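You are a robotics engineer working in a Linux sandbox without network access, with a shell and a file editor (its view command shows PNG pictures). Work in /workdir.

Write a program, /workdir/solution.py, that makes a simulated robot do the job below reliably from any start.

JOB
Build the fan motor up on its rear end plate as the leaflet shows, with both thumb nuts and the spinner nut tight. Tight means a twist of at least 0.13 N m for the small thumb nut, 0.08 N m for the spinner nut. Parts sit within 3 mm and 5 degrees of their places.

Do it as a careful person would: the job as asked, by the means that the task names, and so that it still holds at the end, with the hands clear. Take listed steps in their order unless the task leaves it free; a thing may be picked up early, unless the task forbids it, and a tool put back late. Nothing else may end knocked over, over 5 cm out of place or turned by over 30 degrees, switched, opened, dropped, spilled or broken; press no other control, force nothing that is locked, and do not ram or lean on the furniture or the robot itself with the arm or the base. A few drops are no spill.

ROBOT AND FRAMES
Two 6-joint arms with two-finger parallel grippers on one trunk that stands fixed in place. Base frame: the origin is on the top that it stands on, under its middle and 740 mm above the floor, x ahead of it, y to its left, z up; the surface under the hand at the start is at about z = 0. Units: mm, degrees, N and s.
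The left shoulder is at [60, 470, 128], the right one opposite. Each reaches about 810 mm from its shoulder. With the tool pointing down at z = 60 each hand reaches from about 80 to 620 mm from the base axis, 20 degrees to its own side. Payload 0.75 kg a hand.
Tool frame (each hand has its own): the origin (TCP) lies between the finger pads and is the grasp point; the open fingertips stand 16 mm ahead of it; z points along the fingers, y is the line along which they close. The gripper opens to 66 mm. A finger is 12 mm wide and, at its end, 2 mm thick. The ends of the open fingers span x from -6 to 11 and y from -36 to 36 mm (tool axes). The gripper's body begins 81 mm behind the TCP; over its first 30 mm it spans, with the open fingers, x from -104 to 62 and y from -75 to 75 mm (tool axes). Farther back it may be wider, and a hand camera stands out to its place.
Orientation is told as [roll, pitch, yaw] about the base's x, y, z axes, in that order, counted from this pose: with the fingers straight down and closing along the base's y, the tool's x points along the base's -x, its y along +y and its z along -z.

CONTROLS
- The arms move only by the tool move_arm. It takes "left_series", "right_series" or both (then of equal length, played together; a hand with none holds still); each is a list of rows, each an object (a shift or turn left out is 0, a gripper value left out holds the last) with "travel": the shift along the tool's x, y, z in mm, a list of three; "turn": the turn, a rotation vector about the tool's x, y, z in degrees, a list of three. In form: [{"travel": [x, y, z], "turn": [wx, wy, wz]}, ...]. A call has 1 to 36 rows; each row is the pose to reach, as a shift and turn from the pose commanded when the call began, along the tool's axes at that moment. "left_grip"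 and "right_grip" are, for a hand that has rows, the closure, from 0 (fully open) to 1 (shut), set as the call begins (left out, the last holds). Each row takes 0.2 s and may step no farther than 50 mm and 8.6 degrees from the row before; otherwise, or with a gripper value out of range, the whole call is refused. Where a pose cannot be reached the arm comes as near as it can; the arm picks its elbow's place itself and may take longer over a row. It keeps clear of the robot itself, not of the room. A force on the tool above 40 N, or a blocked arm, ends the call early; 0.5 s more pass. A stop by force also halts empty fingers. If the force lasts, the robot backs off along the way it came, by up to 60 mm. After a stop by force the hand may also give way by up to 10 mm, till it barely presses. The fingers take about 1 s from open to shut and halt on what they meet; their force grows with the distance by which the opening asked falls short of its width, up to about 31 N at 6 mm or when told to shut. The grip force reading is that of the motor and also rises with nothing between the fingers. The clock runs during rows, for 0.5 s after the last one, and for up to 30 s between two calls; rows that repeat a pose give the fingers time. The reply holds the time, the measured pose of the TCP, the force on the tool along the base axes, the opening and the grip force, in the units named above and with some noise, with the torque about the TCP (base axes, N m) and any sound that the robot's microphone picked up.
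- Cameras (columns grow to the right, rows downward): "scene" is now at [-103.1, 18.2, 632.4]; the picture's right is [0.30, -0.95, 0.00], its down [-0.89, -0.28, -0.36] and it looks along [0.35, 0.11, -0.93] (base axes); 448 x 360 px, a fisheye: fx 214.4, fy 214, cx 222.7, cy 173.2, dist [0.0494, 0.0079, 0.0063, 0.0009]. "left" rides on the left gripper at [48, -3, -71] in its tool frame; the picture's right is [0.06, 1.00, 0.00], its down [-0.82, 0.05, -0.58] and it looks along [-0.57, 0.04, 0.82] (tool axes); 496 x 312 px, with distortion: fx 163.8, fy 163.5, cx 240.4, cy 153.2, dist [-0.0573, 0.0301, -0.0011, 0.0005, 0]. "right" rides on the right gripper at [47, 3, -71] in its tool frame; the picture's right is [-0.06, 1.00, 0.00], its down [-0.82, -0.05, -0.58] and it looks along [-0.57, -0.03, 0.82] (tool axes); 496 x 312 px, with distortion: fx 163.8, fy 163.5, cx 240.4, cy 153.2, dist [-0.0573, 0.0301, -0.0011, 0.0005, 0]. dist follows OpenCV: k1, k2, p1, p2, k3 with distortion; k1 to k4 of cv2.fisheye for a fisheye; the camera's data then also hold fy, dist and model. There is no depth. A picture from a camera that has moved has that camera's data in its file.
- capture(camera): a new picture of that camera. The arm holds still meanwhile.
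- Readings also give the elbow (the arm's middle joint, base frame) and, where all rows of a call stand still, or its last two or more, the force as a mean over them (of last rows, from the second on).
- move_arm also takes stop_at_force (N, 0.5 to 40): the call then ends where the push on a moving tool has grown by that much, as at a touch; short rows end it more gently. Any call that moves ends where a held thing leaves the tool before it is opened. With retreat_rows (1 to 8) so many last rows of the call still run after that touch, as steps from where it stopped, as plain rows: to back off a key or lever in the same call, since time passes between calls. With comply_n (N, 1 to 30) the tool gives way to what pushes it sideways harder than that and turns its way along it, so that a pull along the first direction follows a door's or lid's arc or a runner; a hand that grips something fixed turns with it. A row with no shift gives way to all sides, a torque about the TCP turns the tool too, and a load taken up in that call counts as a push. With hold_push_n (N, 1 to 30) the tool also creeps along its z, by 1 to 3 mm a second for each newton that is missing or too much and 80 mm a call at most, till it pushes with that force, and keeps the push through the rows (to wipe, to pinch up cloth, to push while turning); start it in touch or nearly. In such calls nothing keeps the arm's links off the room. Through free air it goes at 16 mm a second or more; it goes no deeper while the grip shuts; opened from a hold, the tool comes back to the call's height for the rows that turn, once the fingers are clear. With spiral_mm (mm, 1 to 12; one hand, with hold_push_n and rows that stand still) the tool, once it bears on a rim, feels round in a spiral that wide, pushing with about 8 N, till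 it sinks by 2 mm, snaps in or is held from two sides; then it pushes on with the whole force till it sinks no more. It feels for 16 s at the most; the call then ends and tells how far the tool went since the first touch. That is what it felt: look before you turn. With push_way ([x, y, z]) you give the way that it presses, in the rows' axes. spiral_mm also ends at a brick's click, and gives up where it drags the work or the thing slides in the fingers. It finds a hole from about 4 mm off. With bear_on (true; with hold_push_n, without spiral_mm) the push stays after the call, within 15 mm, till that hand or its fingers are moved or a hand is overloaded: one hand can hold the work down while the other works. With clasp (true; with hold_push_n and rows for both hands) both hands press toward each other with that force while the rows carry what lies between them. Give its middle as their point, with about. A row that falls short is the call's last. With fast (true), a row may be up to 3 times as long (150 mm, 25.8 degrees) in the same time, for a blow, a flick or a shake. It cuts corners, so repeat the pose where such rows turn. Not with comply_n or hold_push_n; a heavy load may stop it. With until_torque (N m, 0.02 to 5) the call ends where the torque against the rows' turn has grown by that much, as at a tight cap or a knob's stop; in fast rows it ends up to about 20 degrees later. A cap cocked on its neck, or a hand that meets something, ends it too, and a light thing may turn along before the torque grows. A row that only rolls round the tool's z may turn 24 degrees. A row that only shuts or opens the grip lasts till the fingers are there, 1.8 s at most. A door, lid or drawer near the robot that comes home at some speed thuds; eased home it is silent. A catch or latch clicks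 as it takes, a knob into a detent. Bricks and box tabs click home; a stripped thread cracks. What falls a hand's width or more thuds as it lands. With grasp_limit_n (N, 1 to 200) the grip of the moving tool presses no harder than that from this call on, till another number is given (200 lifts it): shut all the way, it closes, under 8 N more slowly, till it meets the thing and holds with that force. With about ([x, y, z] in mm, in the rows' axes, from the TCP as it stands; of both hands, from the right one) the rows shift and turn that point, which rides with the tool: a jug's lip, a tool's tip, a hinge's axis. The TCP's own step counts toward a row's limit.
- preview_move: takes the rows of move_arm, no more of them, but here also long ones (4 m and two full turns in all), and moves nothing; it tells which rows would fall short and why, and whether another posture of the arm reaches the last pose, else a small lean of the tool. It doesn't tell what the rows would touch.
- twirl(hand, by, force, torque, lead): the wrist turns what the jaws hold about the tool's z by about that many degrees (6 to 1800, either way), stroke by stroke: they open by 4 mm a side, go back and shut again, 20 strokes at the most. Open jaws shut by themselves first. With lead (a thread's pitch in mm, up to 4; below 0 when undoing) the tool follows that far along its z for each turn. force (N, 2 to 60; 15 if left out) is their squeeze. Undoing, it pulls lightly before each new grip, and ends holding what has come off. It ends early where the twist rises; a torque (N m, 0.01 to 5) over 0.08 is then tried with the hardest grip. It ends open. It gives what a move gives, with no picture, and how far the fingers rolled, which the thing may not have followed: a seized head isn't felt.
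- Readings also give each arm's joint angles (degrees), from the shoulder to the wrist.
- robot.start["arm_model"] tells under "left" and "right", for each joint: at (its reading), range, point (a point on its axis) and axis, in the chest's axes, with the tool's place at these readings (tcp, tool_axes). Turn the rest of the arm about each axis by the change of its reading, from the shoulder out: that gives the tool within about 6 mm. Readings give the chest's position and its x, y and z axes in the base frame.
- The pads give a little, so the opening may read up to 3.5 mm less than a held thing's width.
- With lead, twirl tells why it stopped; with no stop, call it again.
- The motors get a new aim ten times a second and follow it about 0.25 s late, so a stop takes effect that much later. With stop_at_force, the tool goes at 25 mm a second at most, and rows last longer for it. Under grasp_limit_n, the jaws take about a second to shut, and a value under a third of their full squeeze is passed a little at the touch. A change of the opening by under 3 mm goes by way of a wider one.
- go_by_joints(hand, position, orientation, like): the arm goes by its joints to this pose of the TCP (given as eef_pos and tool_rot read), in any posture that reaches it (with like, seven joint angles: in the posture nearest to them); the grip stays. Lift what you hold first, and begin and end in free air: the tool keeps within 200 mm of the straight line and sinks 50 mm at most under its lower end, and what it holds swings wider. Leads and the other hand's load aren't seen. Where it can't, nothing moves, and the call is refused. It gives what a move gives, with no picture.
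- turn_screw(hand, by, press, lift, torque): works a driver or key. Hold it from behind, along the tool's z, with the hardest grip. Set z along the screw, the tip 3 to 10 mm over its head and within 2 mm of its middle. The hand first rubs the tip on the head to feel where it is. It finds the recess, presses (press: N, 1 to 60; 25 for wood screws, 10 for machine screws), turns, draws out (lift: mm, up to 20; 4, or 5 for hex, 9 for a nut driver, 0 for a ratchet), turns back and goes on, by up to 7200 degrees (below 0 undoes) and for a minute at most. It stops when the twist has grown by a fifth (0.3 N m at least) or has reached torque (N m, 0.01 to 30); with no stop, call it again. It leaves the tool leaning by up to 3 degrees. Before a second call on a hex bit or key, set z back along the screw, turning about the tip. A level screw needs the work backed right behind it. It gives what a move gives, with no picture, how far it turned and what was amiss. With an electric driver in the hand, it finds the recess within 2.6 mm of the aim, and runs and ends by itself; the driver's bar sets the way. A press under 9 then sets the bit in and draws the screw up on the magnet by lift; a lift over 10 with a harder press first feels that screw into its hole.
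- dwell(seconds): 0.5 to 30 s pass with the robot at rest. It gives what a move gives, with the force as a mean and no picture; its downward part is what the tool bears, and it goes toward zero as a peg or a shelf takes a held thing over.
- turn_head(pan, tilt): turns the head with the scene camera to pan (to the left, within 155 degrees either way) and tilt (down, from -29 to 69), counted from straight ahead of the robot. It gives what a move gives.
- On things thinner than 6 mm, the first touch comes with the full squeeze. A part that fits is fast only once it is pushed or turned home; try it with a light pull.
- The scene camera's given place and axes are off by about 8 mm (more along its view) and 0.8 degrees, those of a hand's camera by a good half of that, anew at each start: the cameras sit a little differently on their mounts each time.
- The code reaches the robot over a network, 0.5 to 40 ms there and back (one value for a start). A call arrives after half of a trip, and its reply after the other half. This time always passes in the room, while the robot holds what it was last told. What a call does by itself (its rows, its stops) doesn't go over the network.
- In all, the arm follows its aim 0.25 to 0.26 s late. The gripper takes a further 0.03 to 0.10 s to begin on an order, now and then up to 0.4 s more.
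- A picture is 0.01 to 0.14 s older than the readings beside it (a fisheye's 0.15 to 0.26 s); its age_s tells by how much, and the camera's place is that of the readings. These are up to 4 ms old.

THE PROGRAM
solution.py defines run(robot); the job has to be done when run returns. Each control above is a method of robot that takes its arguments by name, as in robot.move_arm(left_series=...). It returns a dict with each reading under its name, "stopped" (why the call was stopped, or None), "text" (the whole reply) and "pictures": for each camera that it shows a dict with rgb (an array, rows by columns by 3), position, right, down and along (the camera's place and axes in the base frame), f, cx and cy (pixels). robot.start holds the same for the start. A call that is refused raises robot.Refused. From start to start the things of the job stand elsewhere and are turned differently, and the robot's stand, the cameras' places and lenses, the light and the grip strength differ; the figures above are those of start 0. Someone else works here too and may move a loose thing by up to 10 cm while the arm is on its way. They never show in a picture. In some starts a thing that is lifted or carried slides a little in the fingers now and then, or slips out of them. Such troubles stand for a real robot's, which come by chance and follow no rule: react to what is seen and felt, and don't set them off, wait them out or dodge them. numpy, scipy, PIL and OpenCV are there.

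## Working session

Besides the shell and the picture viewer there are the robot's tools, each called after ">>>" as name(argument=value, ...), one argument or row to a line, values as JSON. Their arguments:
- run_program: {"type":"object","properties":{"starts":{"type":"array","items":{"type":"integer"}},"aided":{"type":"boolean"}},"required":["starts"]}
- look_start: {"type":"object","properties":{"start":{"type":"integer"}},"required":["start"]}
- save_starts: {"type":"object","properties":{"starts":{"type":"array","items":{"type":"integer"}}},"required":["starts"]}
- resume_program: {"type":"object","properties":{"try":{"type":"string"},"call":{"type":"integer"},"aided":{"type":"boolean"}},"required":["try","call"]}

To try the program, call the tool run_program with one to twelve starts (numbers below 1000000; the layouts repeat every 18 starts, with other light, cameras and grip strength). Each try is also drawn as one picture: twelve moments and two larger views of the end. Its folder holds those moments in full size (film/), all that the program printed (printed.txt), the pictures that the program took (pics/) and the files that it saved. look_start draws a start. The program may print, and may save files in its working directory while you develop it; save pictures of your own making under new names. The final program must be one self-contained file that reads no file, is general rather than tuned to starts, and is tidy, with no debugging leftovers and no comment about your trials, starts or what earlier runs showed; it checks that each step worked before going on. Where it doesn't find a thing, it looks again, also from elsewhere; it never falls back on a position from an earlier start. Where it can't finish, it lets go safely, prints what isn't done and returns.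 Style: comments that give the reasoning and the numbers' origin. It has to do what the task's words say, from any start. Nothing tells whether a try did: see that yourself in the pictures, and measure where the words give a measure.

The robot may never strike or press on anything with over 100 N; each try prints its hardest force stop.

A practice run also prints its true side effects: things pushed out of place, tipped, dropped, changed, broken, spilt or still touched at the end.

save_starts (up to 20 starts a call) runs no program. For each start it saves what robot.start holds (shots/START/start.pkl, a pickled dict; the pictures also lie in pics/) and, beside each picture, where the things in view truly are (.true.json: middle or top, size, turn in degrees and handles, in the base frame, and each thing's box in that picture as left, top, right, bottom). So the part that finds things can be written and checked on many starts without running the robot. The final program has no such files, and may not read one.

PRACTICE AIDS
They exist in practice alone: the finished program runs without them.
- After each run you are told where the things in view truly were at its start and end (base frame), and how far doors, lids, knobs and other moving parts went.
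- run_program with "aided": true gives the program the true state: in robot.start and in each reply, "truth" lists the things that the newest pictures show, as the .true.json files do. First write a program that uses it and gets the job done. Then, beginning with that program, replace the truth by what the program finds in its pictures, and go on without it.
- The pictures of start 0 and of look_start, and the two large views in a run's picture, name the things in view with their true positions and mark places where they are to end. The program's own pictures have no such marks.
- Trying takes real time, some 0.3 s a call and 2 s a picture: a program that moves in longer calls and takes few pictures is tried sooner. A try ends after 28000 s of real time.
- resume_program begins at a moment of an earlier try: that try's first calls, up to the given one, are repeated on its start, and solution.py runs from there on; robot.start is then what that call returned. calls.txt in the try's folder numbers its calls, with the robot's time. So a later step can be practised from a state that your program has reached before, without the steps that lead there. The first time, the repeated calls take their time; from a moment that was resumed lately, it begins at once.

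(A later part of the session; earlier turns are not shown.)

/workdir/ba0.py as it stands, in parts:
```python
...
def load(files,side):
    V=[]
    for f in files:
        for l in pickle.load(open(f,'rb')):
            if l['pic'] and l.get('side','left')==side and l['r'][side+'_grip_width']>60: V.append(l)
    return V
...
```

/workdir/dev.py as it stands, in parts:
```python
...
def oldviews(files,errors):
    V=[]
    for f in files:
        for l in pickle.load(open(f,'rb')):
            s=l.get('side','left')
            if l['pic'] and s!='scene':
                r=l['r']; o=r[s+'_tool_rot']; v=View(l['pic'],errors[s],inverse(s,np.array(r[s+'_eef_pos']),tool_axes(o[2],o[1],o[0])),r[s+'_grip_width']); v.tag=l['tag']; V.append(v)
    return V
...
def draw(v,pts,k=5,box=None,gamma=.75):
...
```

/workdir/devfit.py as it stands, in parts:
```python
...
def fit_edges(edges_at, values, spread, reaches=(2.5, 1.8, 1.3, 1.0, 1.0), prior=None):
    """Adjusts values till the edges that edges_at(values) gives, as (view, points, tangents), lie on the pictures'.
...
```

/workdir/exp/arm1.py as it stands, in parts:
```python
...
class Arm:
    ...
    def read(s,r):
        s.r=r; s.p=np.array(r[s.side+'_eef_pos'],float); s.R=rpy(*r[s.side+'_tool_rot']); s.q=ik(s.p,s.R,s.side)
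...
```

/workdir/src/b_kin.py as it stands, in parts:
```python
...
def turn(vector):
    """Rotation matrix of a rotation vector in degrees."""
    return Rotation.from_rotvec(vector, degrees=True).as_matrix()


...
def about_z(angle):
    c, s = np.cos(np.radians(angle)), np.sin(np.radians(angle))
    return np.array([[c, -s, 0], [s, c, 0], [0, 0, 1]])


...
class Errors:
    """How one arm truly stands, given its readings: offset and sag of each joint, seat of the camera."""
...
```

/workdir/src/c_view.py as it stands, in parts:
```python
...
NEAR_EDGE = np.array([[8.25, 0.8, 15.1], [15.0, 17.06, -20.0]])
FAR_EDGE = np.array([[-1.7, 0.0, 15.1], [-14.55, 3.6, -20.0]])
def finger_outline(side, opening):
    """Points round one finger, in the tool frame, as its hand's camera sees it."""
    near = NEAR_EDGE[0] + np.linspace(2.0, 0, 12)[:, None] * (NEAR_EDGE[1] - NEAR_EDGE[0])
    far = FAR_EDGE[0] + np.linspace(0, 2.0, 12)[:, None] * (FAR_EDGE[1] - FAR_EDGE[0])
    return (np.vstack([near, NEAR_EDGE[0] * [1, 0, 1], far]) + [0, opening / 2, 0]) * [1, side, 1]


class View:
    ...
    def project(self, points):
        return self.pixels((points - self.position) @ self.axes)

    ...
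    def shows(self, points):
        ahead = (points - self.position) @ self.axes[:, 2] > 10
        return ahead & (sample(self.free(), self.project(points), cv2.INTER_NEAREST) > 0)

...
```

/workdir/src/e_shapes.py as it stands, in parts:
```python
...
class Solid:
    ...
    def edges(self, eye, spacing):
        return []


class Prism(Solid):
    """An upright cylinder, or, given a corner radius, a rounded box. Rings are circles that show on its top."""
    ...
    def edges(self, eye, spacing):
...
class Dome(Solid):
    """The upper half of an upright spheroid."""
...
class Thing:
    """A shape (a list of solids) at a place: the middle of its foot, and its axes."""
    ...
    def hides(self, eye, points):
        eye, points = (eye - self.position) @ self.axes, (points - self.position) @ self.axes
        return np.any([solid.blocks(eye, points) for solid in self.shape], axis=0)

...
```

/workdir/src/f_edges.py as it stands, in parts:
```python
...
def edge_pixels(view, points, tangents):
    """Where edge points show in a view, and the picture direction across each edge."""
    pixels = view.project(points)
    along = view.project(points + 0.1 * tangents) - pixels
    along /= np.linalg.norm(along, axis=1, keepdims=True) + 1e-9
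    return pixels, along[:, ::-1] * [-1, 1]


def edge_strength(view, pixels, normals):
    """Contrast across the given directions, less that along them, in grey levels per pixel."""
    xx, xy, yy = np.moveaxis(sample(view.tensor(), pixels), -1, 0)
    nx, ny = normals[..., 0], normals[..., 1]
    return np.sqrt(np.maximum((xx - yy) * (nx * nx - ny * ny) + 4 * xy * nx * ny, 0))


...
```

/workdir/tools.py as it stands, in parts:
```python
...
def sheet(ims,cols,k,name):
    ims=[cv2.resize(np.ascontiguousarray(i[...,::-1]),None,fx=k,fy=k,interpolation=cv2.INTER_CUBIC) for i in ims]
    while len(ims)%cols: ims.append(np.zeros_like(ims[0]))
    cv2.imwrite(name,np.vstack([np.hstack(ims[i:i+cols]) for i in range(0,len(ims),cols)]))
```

View /workdir/v/a.png

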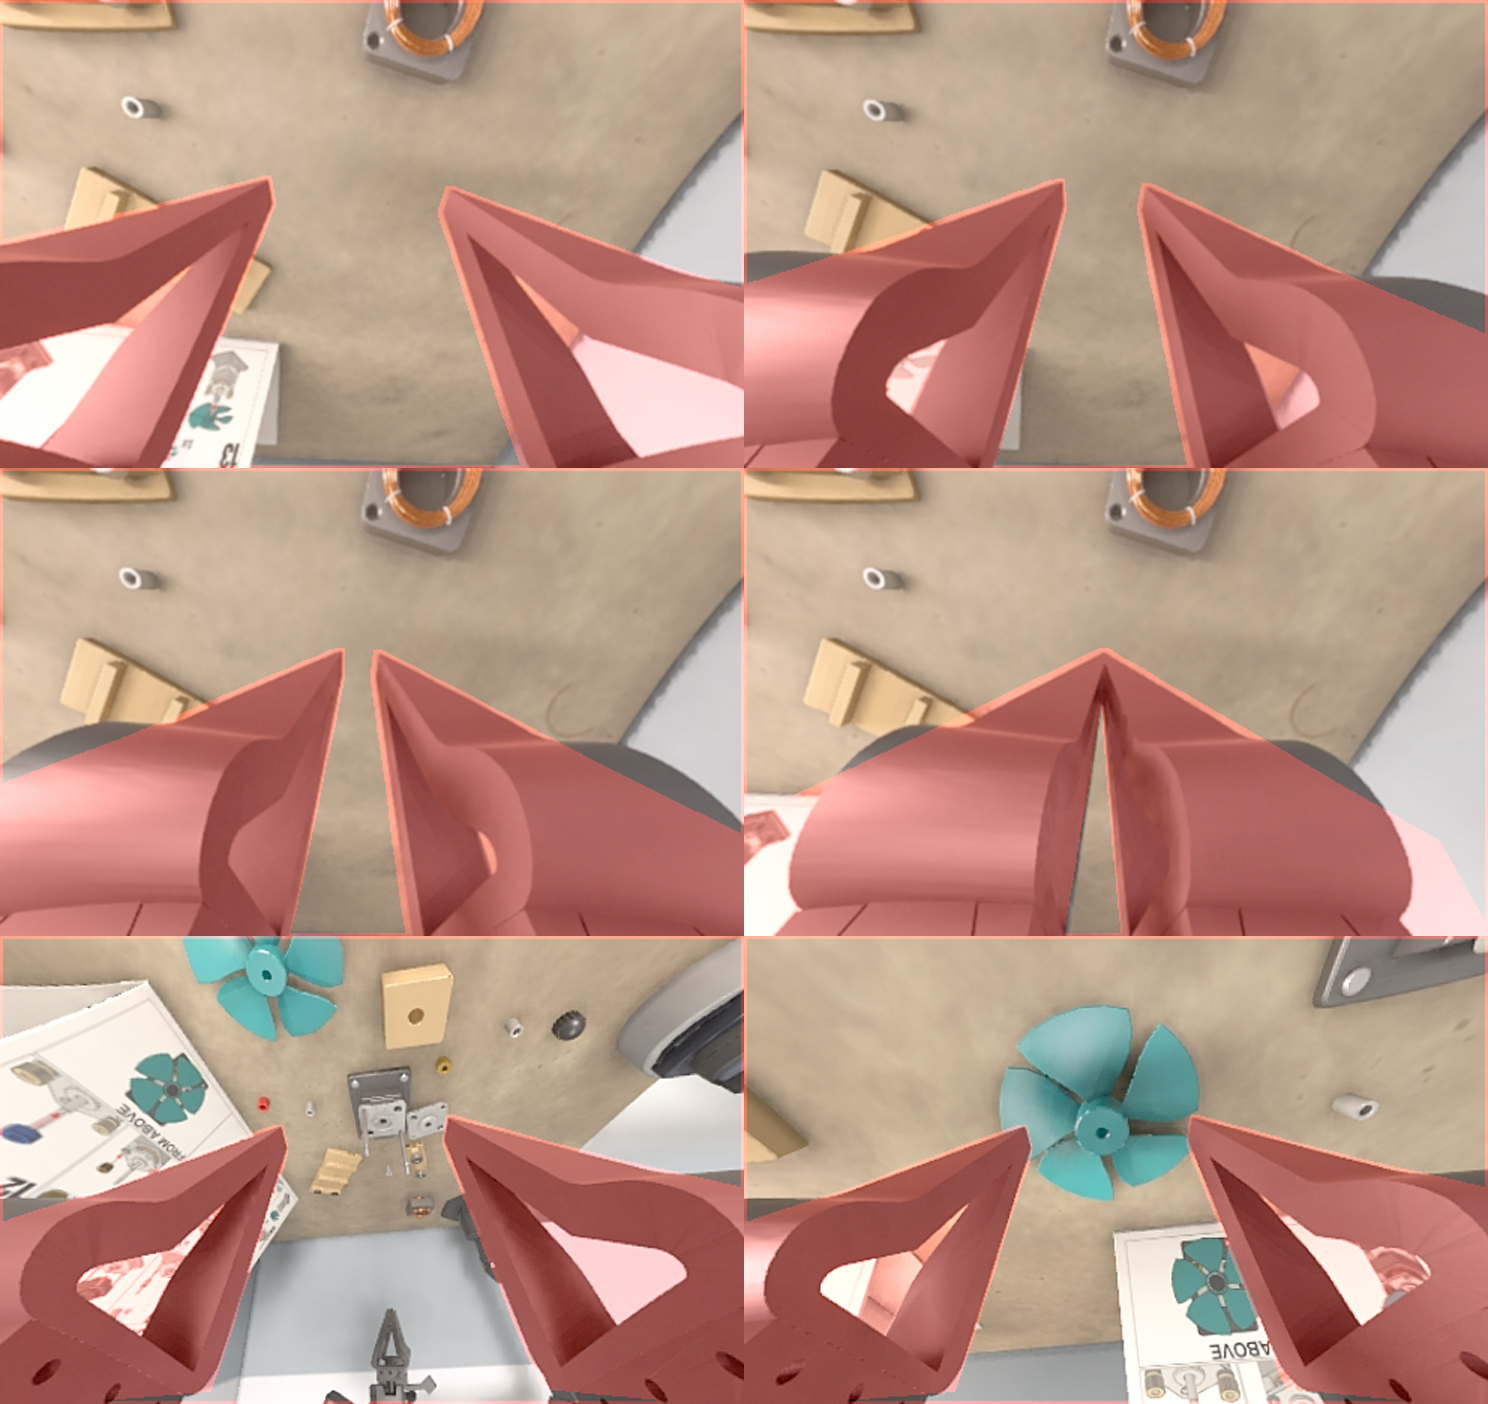

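```bash
cd /workdir; python - <<'E'
s=open('/workdir/src/c_view.py').read()
s=s.replace('''    near = NEAR_EDGE[0] + np.linspace(2.0, 0, 12)[:, None] * (NEAR_EDGE[1] - NEAR_EDGE[0])
    far = FAR_EDGE[0] + np.linspace(0, 2.0, 12)[:, None] * (FAR_EDGE[1] - FAR_EDGE[0])
    return (np.vstack([near, NEAR_EDGE[0] * [1, 0, 1], far]) + [0, opening / 2, 0]) * [1, side, 1]
''','''    bulge = np.linspace(NEAR_EDGE[1] + [2, 60, 0], NEAR_EDGE[1] + [0.5, -1, 0], 8)
    near = np.linspace(NEAR_EDGE.mean(0), NEAR_EDGE[0], 4)
    far = np.linspace(FAR_EDGE[0], FAR_EDGE[0] + 2.3 * (FAR_EDGE[1] - FAR_EDGE[0]), 12)
    return (np.vstack([bulge, near, NEAR_EDGE[0] * [1, 0, 1], far]) + [0, opening / 2, 0]) * [1, side, 1]
''')
open('/workdir/src/c_view.py','w').write(s)
E
cat >> devfit.py <<'E'

import dev
_circle,_line=circle,line
class Rec: mode=None; q=[]; i=0
def _count(n):
    if Rec.mode=='rec': Rec.q.append(n)
    elif Rec.mode=='play': n=Rec.q[Rec.i]; Rec.i+=1
    return n
def circle2(centre,radius,height,spacing):
    n=_count(max(8,int(2*np.pi*radius/spacing))); return _circle(centre,radius,height,2*np.pi*radius/(n+.5))
def line2(a,b,spacing):
    L=np.linalg.norm(np.subtract(b,a)); n=_count(max(1,int(L/spacing))); return _line(a,b,L/(n+.5))
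dev.circle,dev.line=circle2,line2
def dims(make,par,views,others=(),reaches=(3,2.5,1.8,1.3,1,1,1),show=True):
    """par: name -> (value, spread); make(**values) -> list of Things"""
    names=list(par); st={'n':0}
    def edges_at(vals):
        base=st['n']%(len(names)+1)==0; st['n']+=1
        Rec.mode=None; things=make(**dict(zip(names,vals))); out=[]
        if base: Rec.q=[]; st['m']=[]
        Rec.i=0; k=0
        for v in views:
            for t in things:
                Rec.mode='rec' if base else 'play'
                eye=(v.position-t.position)@t.axes; f=np.vstack([e for s in t.shape for e in s.edges(eye,1.5*np.linalg.norm(eye)/164)]); Rec.mode=None
                P,T=f[:,:3]@t.axes.T+t.position,f[:,3:]@t.axes.T
                if base:
                    m=v.shows(P)
                    for o in (*things,*others): m&=~o.hides(v.position,P)
                    st['m'].append(m)
                m=st['m'][k]; k+=1
                if len(m)!=len(P): P=np.resize(P,(len(m),3)); T=np.resize(T,(len(m),3))
                if m.any(): out.append((v,P[m],T[m]))
        return out
    vals,sd,share=fit_edges(edges_at,[par[n][0] for n in names],[par[n][1] for n in names],reaches)
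    if show: print(' '.join(f'{n}={a:.2f}±{b:.2f}' for n,a,b in zip(names,vals,sd)),'share %.2f'%share)
    return make(**dict(zip(names,vals)))
def overlay(v,things,size=400,others=()):
    P=np.vstack([t.edges(v,[o for o in things if o is not t]+list(others))[0] for t in things])
    if not len(P): return np.zeros((size,size,3),np.uint8)
    return cv2.resize(draw(v,P,size),(size,size))
E
cat > t4.py <<'E'
from devfit import *
E=pickle.load(open('exp/err1.pkl','rb'))
errors={s:Errors(s,E[s]) for s in E}
V=oldviews(['runs/006_start1/log.pkl'],errors); W=oldviews(['runs/004_start1/log.pkl','runs/005_start1/log.pkl'],errors)
def near(p,d,VV): return [v for v in VV if np.linalg.norm(v.position-p)<d and v.shows(np.array([p],float)+[[0,0,0],[25,25,0],[-25,-25,0],[25,-25,0],[-25,25,0]]).all()]
F=near((308,83,33),300,V+W); print(len(F))
def fixture(x,y,z,yaw,w,c,th,vent,vd,bore,pock,pd,boss,sx,sd,st,bw,bl,bz,bx,by,bd,bh):
    vs=[(vent,vent,vd),(-vent,-vent,vd)]
    sh=[Prism(w,-th,0,corner=c,holes=vs+[(0,0,pock)],rings=[boss]),Prism(pock+1,-pd-3,-pd,holes=[(0,0,bore)]),Prism(sd,0,st,at=(sx,-sx)),Prism(sd,0,st,at=(-sx,sx)),
        Prism(bw,-z+1,-bz,corner=4,length=bl)]+[Prism(bd,-bz,-bz+bh,at=(a*bx,b*by)) for a in (-1,1) for b in (-1,1)]
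    return [Thing(sh,(x,y,z),about_z(yaw))]
par=dict(x=(308,2),y=(83,2),z=(33,2),yaw=(0,2),w=(58,1),c=(6,1),th=(5,2),vent=(18.6,1),vd=(9.5,1),bore=(9,1),pock=(23,1),pd=(4,2),boss=(28,2),sx=(22,1),sd=(6,1),st=(74,5),bw=(76,3),bl=(116,3),bz=(26,2),bx=(30,2),by=(51,2),bd=(9,1),bh=(2,1))
T=dims(fixture,par,F)
sheet([overlay(v,T,530) for v in F[:6]],3,1,'v/a.png')
E
python t4.py
```

```text
47
x=308.45±0.01 y=83.09±0.01 z=30.68±0.03 yaw=0.85±0.01 w=57.95±0.02 c=6.39±0.06 th=0.09±0.04 vent=19.03±0.01 vd=9.68±0.03 bore=9.33±0.04 pock=25.31±0.02 pd=-0.08±0.07 boss=25.86±0.05 sx=22.75±0.02 sd=4.97±0.03 st=68.61±0.09 bw=73.42±0.03 bl=111.73±0.05 bz=18.18±0.06 bx=28.93±0.02 by=49.02±0.02 bd=8.06±0.02 bh=-0.20±0.08 share 0.69
```

View /workdir/v/a.png

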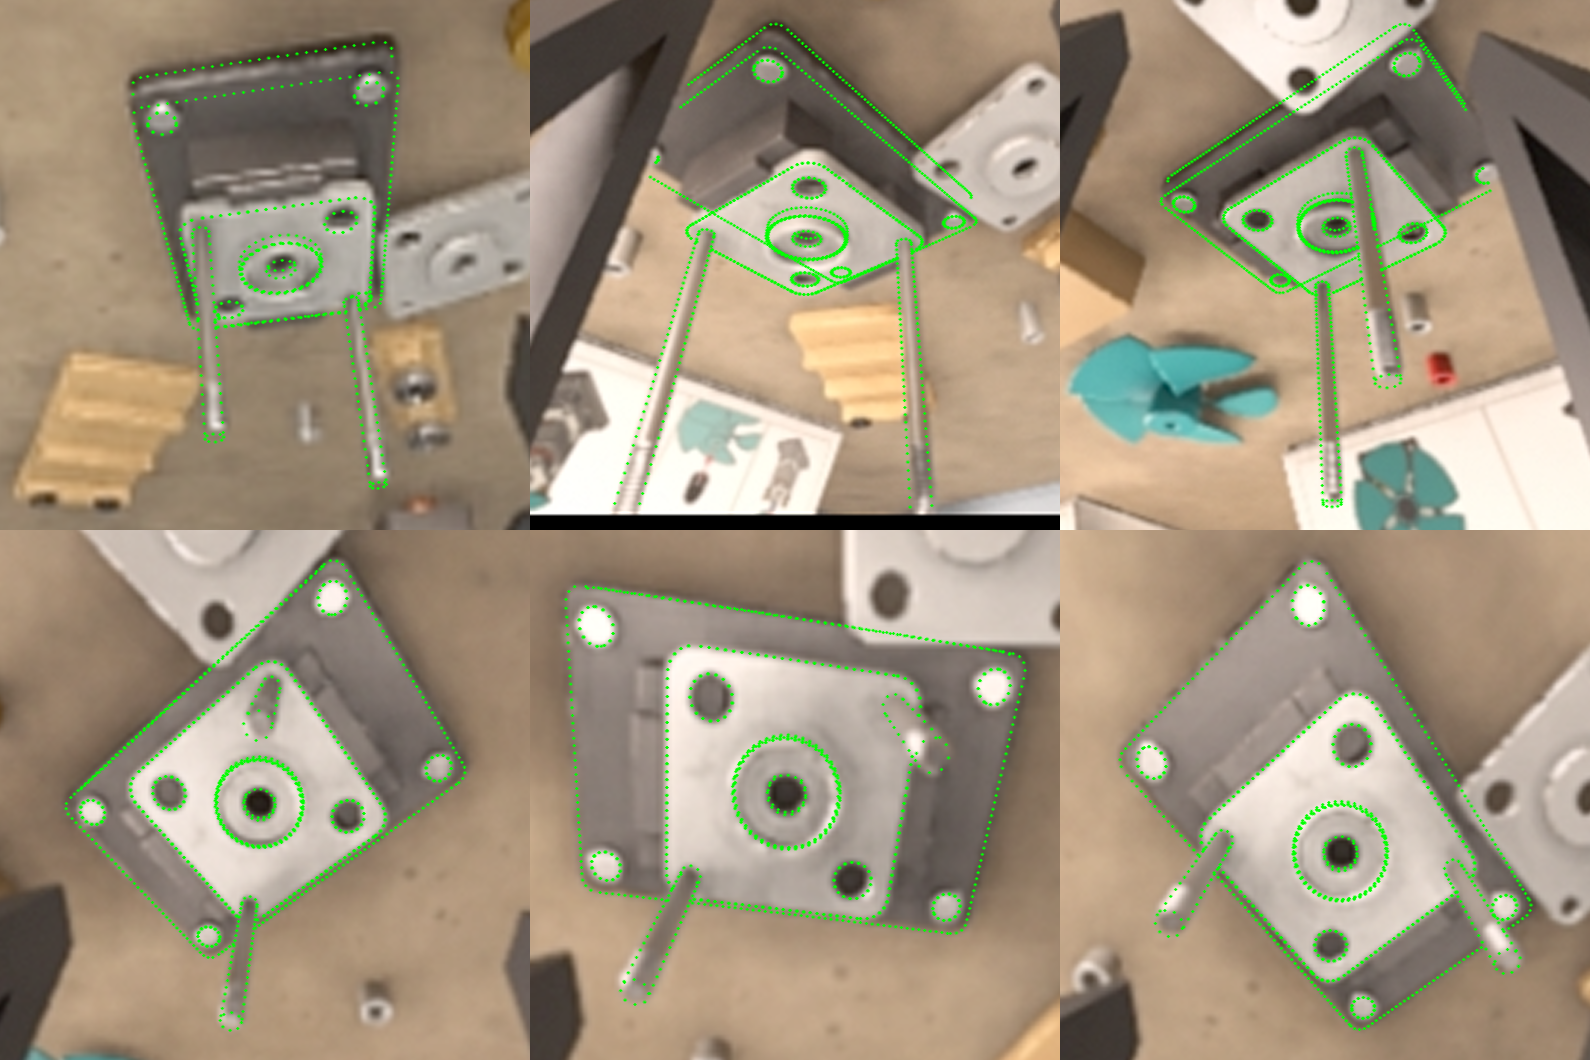

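```bash
cd /workdir; cat > t4.py <<'E'
from devfit import *
E=pickle.load(open('exp/err1.pkl','rb'))
errors={s:Errors(s,E[s]) for s in E}
V=oldviews(['runs/006_start1/log.pkl'],errors); W=oldviews(['runs/004_start1/log.pkl','runs/005_start1/log.pkl'],errors)
def near(p,d,VV,r=25): return [v for v in VV if np.linalg.norm(v.position-p)<d and v.shows(np.array([p],float)+[[0,0,0],[r,r,0],[-r,-r,0],[r,-r,0],[-r,r,0]]).all()]
ims=[]
def show(T,F,n=2):
    F=sorted(F,key=lambda v:np.linalg.norm(v.position-T[0].position)); ims.extend(overlay(v,T,400) for v in F[:n])
F=near((308,83,33),230,V+W); print(len(F))
def fixture(x,y,z,yaw,c,vent,vd,bore,pock,rh,boss,sx,sd,st,fl):
    vs=[(vent,vent,vd),(-vent,-vent,vd)]
    sh=[Prism(58,-4,0,corner=c,holes=vs+[(0,0,pock)]),Prism(boss,0,rh,holes=[(0,0,pock)]),Prism(pock,-5,fl,holes=[(0,0,bore)]),Prism(sd,0,st,at=(sx,-sx)),Prism(sd,0,st,at=(-sx,sx))]
    return [Thing(sh,(x,y,z),about_z(yaw))]
T=dims(fixture,dict(x=(308.45,2),y=(83.1,2),z=(30.7,2),yaw=(.8,2),c=(6.4,1),vent=(19,1),vd=(9.7,1),bore=(9.3,1),pock=(22.5,1),rh=(3,2),boss=(26,1),sx=(22.75,1),sd=(5,1),st=(68.6,2),fl=(-.1,1)),F,reaches=(1.3,1,1,1,1)); show(T,F,4)
F=near((233,408,30),230,V+W); print(len(F))
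def stator(x,y,z,yaw,w,c,b,t,sx,hd,ro,ri,rt):
    return [Thing([Prism(w,b,t,corner=c,holes=[(sx,-sx,hd),(-sx,sx,hd),(0,0,ri)]),Prism(ro,t,rt,holes=[(0,0,ri)])],(x,y,z),about_z(yaw))]
for yaw in (82,-8):
    T=dims(stator,dict(x=(232,3),y=(406,3),z=(1.5,.01),yaw=(yaw,2),w=(58,.01),c=(6.4,1),b=(7,2),t=(29,2),sx=(22.7,1),hd=(6.5,1),ro=(52,2),ri=(34,2),rt=(35,2)),F,reaches=(5,4,3,2,1.5,1,1)); show(T,F)
F=near((244,116,9),200,V+W); print(len(F))
def plate(x,y,z,yaw,rx,ry,c,b,sx,hd,vent,vd,boss,bt,bore):
    return [Thing([Prism(58,-b,0,corner=c,holes=[(sx,-sx,hd),(-sx,sx,hd),(vent,vent,vd),(-vent,-vent,vd),(0,0,bore)]),Prism(boss,0,bt,holes=[(0,0,bore)])],(x,y,z),turn([rx,ry,0])@about_z(yaw))]
for yaw in (8,98):
  T=dims(plate,dict(x=(244,3),y=(115,3),z=(11,2),yaw=(yaw,2),rx=(0,5),ry=(-7,5),c=(6.4,1),b=(4,.01),sx=(22.7,1),hd=(6.5,1),vent=(19,1),vd=(9.7,1),boss=(26,1),bt=(3,2),bore=(9,1)),F,reaches=(5,4,3,2,1.5,1,1)); show(T,F)
sheet(ims,4,1,'v/a.png')
E
python t4.py
```

```text
36
x=308.43±0.01 y=83.15±0.01 z=30.79±0.03 yaw=0.97±0.02 c=6.48±0.07 vent=19.09±0.01 vd=9.88±0.03 bore=9.35±0.04 pock=20.82±0.03 rh=2.62±0.08 boss=25.07±0.03 sx=22.75±0.02 sd=5.06±0.03 st=67.74±0.12 fl=-0.31±0.09 share 0.71
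1
x=231.75±0.24 y=406.36±0.08 z=1.50±0.01 yaw=83.62±0.36 w=58.00±0.01 c=6.73±0.78 b=5.69±0.99 t=26.47±0.53 sx=22.37±0.23 hd=6.64±0.42 ro=46.03±0.27 ri=38.69±0.24 rt=35.70±0.51 share 0.26
x=232.64±0.22 y=406.12±0.07 z=1.50±0.01 yaw=-10.74±0.51 w=58.00±0.01 c=7.29±0.60 b=5.58±0.90 t=26.41±0.50 sx=23.75±0.25 hd=6.54±0.57 ro=47.51±0.24 ri=38.23±0.23 rt=34.77±0.47 share 0.25
1
x=242.73±0.05 y=118.19±0.04 z=10.57±0.20 yaw=8.64±0.10 rx=0.68±0.38 ry=-5.21±0.42 c=6.41±0.25 b=4.00±0.01 sx=19.12±0.07 hd=9.51±0.12 vent=21.33±0.24 vd=9.72±0.54 boss=25.47±0.11 bt=1.39±0.35 bore=9.75±0.13 share 0.84
x=242.69±0.05 y=118.22±0.04 z=10.23±0.19 yaw=98.66±0.10 rx=0.33±0.38 ry=-6.16±0.41 c=6.48±0.25 b=4.00±0.01 sx=22.89±0.09 hd=6.01±0.17 vent=19.04±0.06 vd=9.58±0.11 boss=25.34±0.12 bt=2.07±0.38 bore=9.62±0.14 share 0.89
```

View /workdir/v/a.png

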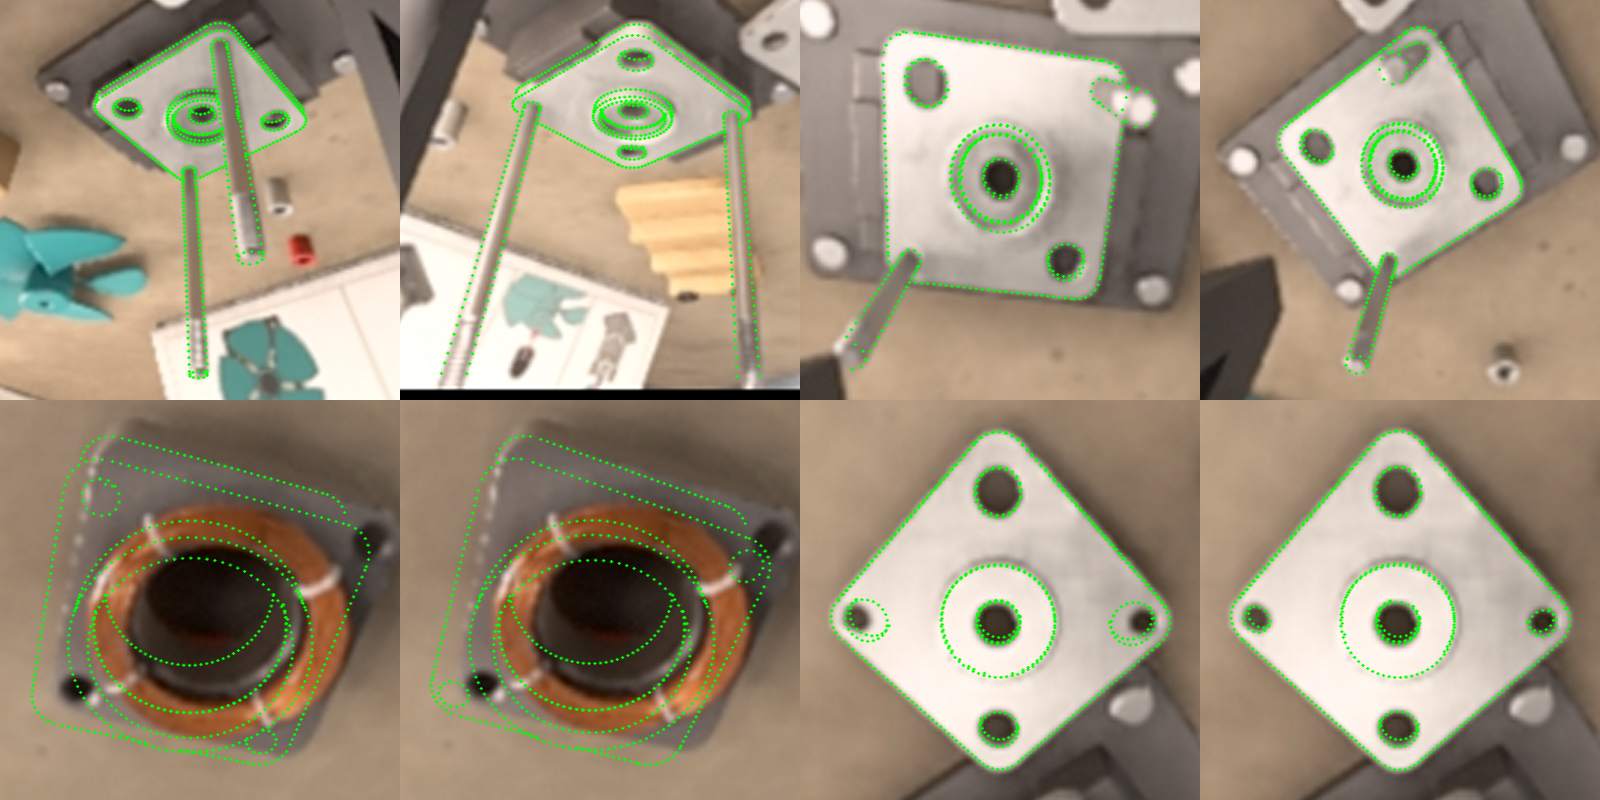

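```bash
cd /workdir; cat >> src/f_edges.py <<'E'


def search(thing, views, radius, yaws=(0,), others=(), heights=(0,)):
    """Tries the thing at level shifts up to the radius and at the given turns. Returns the best and its score."""
    pixel = min(np.linalg.norm(view.position - thing.position) / view.matrix[0, 0] for view in views)
    steps = np.arange(-np.ceil(radius / pixel), np.ceil(radius / pixel) + 1) * pixel
    shifts = np.array([(x, y, z) for x in steps for y in steps for z in heights if np.hypot(x, y) <= radius])
    best = (thing, 0.0)
    for yaw in yaws:
        turned = Thing(thing.shape, thing.position, thing.axes @ about_z(yaw))
        total, count = np.zeros(len(shifts)), 0
        for view in views:
            points, tangents = (each[::max(1, len(each) // 120)] for each in turned.edges(view, others))
            if len(points):
                normals = edge_pixels(view, points, tangents)[1]
                strength = edge_strength(view, view.project(points + shifts[:, None]), normals)
                total += (strength / (strength + 6)).sum(1)
                count += len(points)
        if total.max() / max(count, 12) > best[1]:
            best = (Thing(thing.shape, thing.position + shifts[total.argmax()], turned.axes), total.max() / max(count, 12))
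    return best
E
cat > t4.py <<'E'
from devfit import *
E=pickle.load(open('exp/err1.pkl','rb'))
errors={s:Errors(s,E[s]) for s in E}
V=oldviews(['runs/006_start1/log.pkl'],errors); W=oldviews(['runs/004_start1/log.pkl','runs/005_start1/log.pkl'],errors)
def near(p,d,VV,r=10): return [v for v in VV if np.linalg.norm(v.position-p)<d and v.shows(np.array([p],float)+[[0,0,0],[r,r,0],[-r,-r,0],[r,-r,0],[-r,r,0]]).all()]
ims=[]
def go(name,make,p,par,yaws=(0,),d=330,n=2,rad=8,F=None,**kw):
    F=F or sorted(near(np.array(p)+[0,0,10],d,V+W),key=lambda v:np.linalg.norm(v.position-p))[:6]
    sh=make(**{k:v[0] for k,v in par.items()}); t0=time.time(); T,sc=search(Thing(sh,p),F[:1],rad,yaws)
    print(name,len(F),'score %.2f'%sc,'t %.2f'%(time.time()-t0),end=': ')
    T=dims(lambda x,y,z,yaw,**k:[Thing(make(**k),(x,y,z),about_z(yaw))],dict(x=(T.position[0],2),y=(T.position[1],2),z=(p[2],kw.get('sz',.01)),yaw=(T.yaw(),2 if len(yaws)>1 else .01),**par),F,reaches=(2,1.5,1.3,1,1,1))
    ims.extend(overlay(v,T,320) for v in F[:n])
def stator(c,b,t,sx,hd,ro,ri,rt,bore): return [Prism(58,b,t,corner=c,holes=[(sx,-sx,hd),(-sx,sx,hd),(0,0,bore)]),Prism(ro,t,rt,holes=[(0,0,ri)])]
go('stator',stator,(233,408,1.),dict(c=(6.4,1),b=(6,2),t=(30,2),sx=(22.8,.01),hd=(6.2,1),ro=(50,2),ri=(36,2),rt=(34,2),bore=(32,2)),np.arange(0,180,2),n=3)
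ring=lambda o,h,i:[Prism(o,0,h,holes=[(0,0,i)])]
go('sleeve',ring,(303,238,1.),dict(o=(12,.5),h=(16,1),i=(6.5,1)))
go('nut',ring,(236,23,1.),dict(o=(17,.5),h=(14,1),i=(6.5,1)))
go('collar',ring,(182,-146,1.),dict(o=(18,.5),h=(9,1),i=(6.5,1)))
go('spacer',ring,(460,46,1.),dict(o=(14,.5),h=(13,1),i=(8.5,1)))
go('washer',ring,(449,275,18.),dict(o=(15,.5),h=(2.3,.01),i=(6.5,1)),sz=1)
go('bearing',lambda o,i,a,b:[Prism(o,0,7,holes=[(0,0,i)],rings=[a,b])],(256,190,18.),dict(o=(22,.5),i=(8,1),a=(18.5,1),b=(12,1)),sz=1)
go('spinner',lambda o,h,d,t:[Prism(o,0,h),Dome(d,h,t)],(113,-5,1.),dict(o=(24,1),h=(12,3),d=(23,1),t=(24,1)))
go('hub',lambda o,h,i,b:[Prism(o,b,h,holes=[(0,0,i)])],(392,-91,1.),dict(o=(25,1),h=(22,1),i=(6.5,1),b=(14,.01)))
go('rotor',lambda o,a,b,s,sh,t,top:[Prism(o,a,b),Prism(s,b,sh),Prism(t,sh,top),Prism(s,0,a)],(172,173,1.),dict(o=(30,1),a=(25,4),b=(47,4),s=(8,1),sh=(92,5),t=(6,1),top=(127,1)),n=3,F=[V[22],V[19],V[21]]+near((172,173,60),330,W))
ims+= [ims[0]*0]*3
sheet(ims[:25],5,1,'v/a.png')
E
python t4.py
```

```text
stator 6 score 0.56 t 1.23: x=227.35±0.02 y=411.14±0.03 z=1.00±0.01 yaw=172.82±0.09 c=6.80±0.20 b=7.59±0.21 t=28.18±0.07 sx=22.80±0.01 hd=8.26±0.12 ro=49.01±0.05 ri=34.38±0.06 rt=33.81±0.08 bore=32.35±0.12 share 0.57
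sleeve 6 score 0.66 t 0.06: x=299.91±0.04 y=241.46±0.05 z=1.00±0.01 yaw=-0.00±0.01 o=11.84±0.07 h=15.48±0.07 i=6.46±0.12 share 0.88
nut 6 score 0.71 t 0.04: x=234.78±0.05 y=24.83±0.05 z=1.00±0.01 yaw=0.00±0.01 o=16.41±0.08 h=13.75±0.10 i=6.52±0.13 share 0.62
collar 5 score 0.67 t 0.03: x=183.65±0.08 y=-144.71±0.08 z=1.00±0.01 yaw=0.00±0.01 o=17.71±0.12 h=7.23±0.16 i=6.00±0.20 share 0.77
spacer 6 score 0.72 t 0.00: x=459.00±0.17 y=51.23±0.08 z=1.00±0.01 yaw=0.00±0.01 o=13.58±0.15 h=11.55±0.28 i=7.52±0.22 share 0.60
washer 6 score 0.63 t 0.03: x=445.31±0.14 y=281.06±0.09 z=17.63±0.16 yaw=0.00±0.01 o=14.26±0.10 h=2.30±0.01 i=7.19±0.23 share 0.69
bearing 6 score 0.68 t 0.05: x=253.47±0.03 y=192.98±0.02 z=17.35±0.05 yaw=0.00±0.01 o=22.19±0.05 i=7.95±0.09 a=17.54±0.06 b=12.24±0.08 share 0.61
spinner 6 score 0.67 t 0.01: x=112.65±0.05 y=-4.59±0.06 z=1.00±0.01 yaw=0.00±0.01 o=23.41±0.09 h=9.85±0.23 d=22.24±0.19 t=22.81±0.35 share 0.75
hub 6 score 0.46 t 0.02: x=393.36±0.09 y=-86.46±0.06 z=1.00±0.01 yaw=-0.00±0.01 o=28.10±0.11 h=20.76±0.14 i=7.97±0.22 b=14.00±0.01 share 0.52
rotor 14 score 0.50 t 0.01: x=169.22±0.04 y=173.81±0.04 z=1.00±0.01 yaw=0.00±0.01 o=29.88±0.08 a=27.10±0.19 b=44.63±0.10 s=6.85±0.08 sh=91.30±0.19 t=5.28±0.08 top=126.61±0.17 share 0.55
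```

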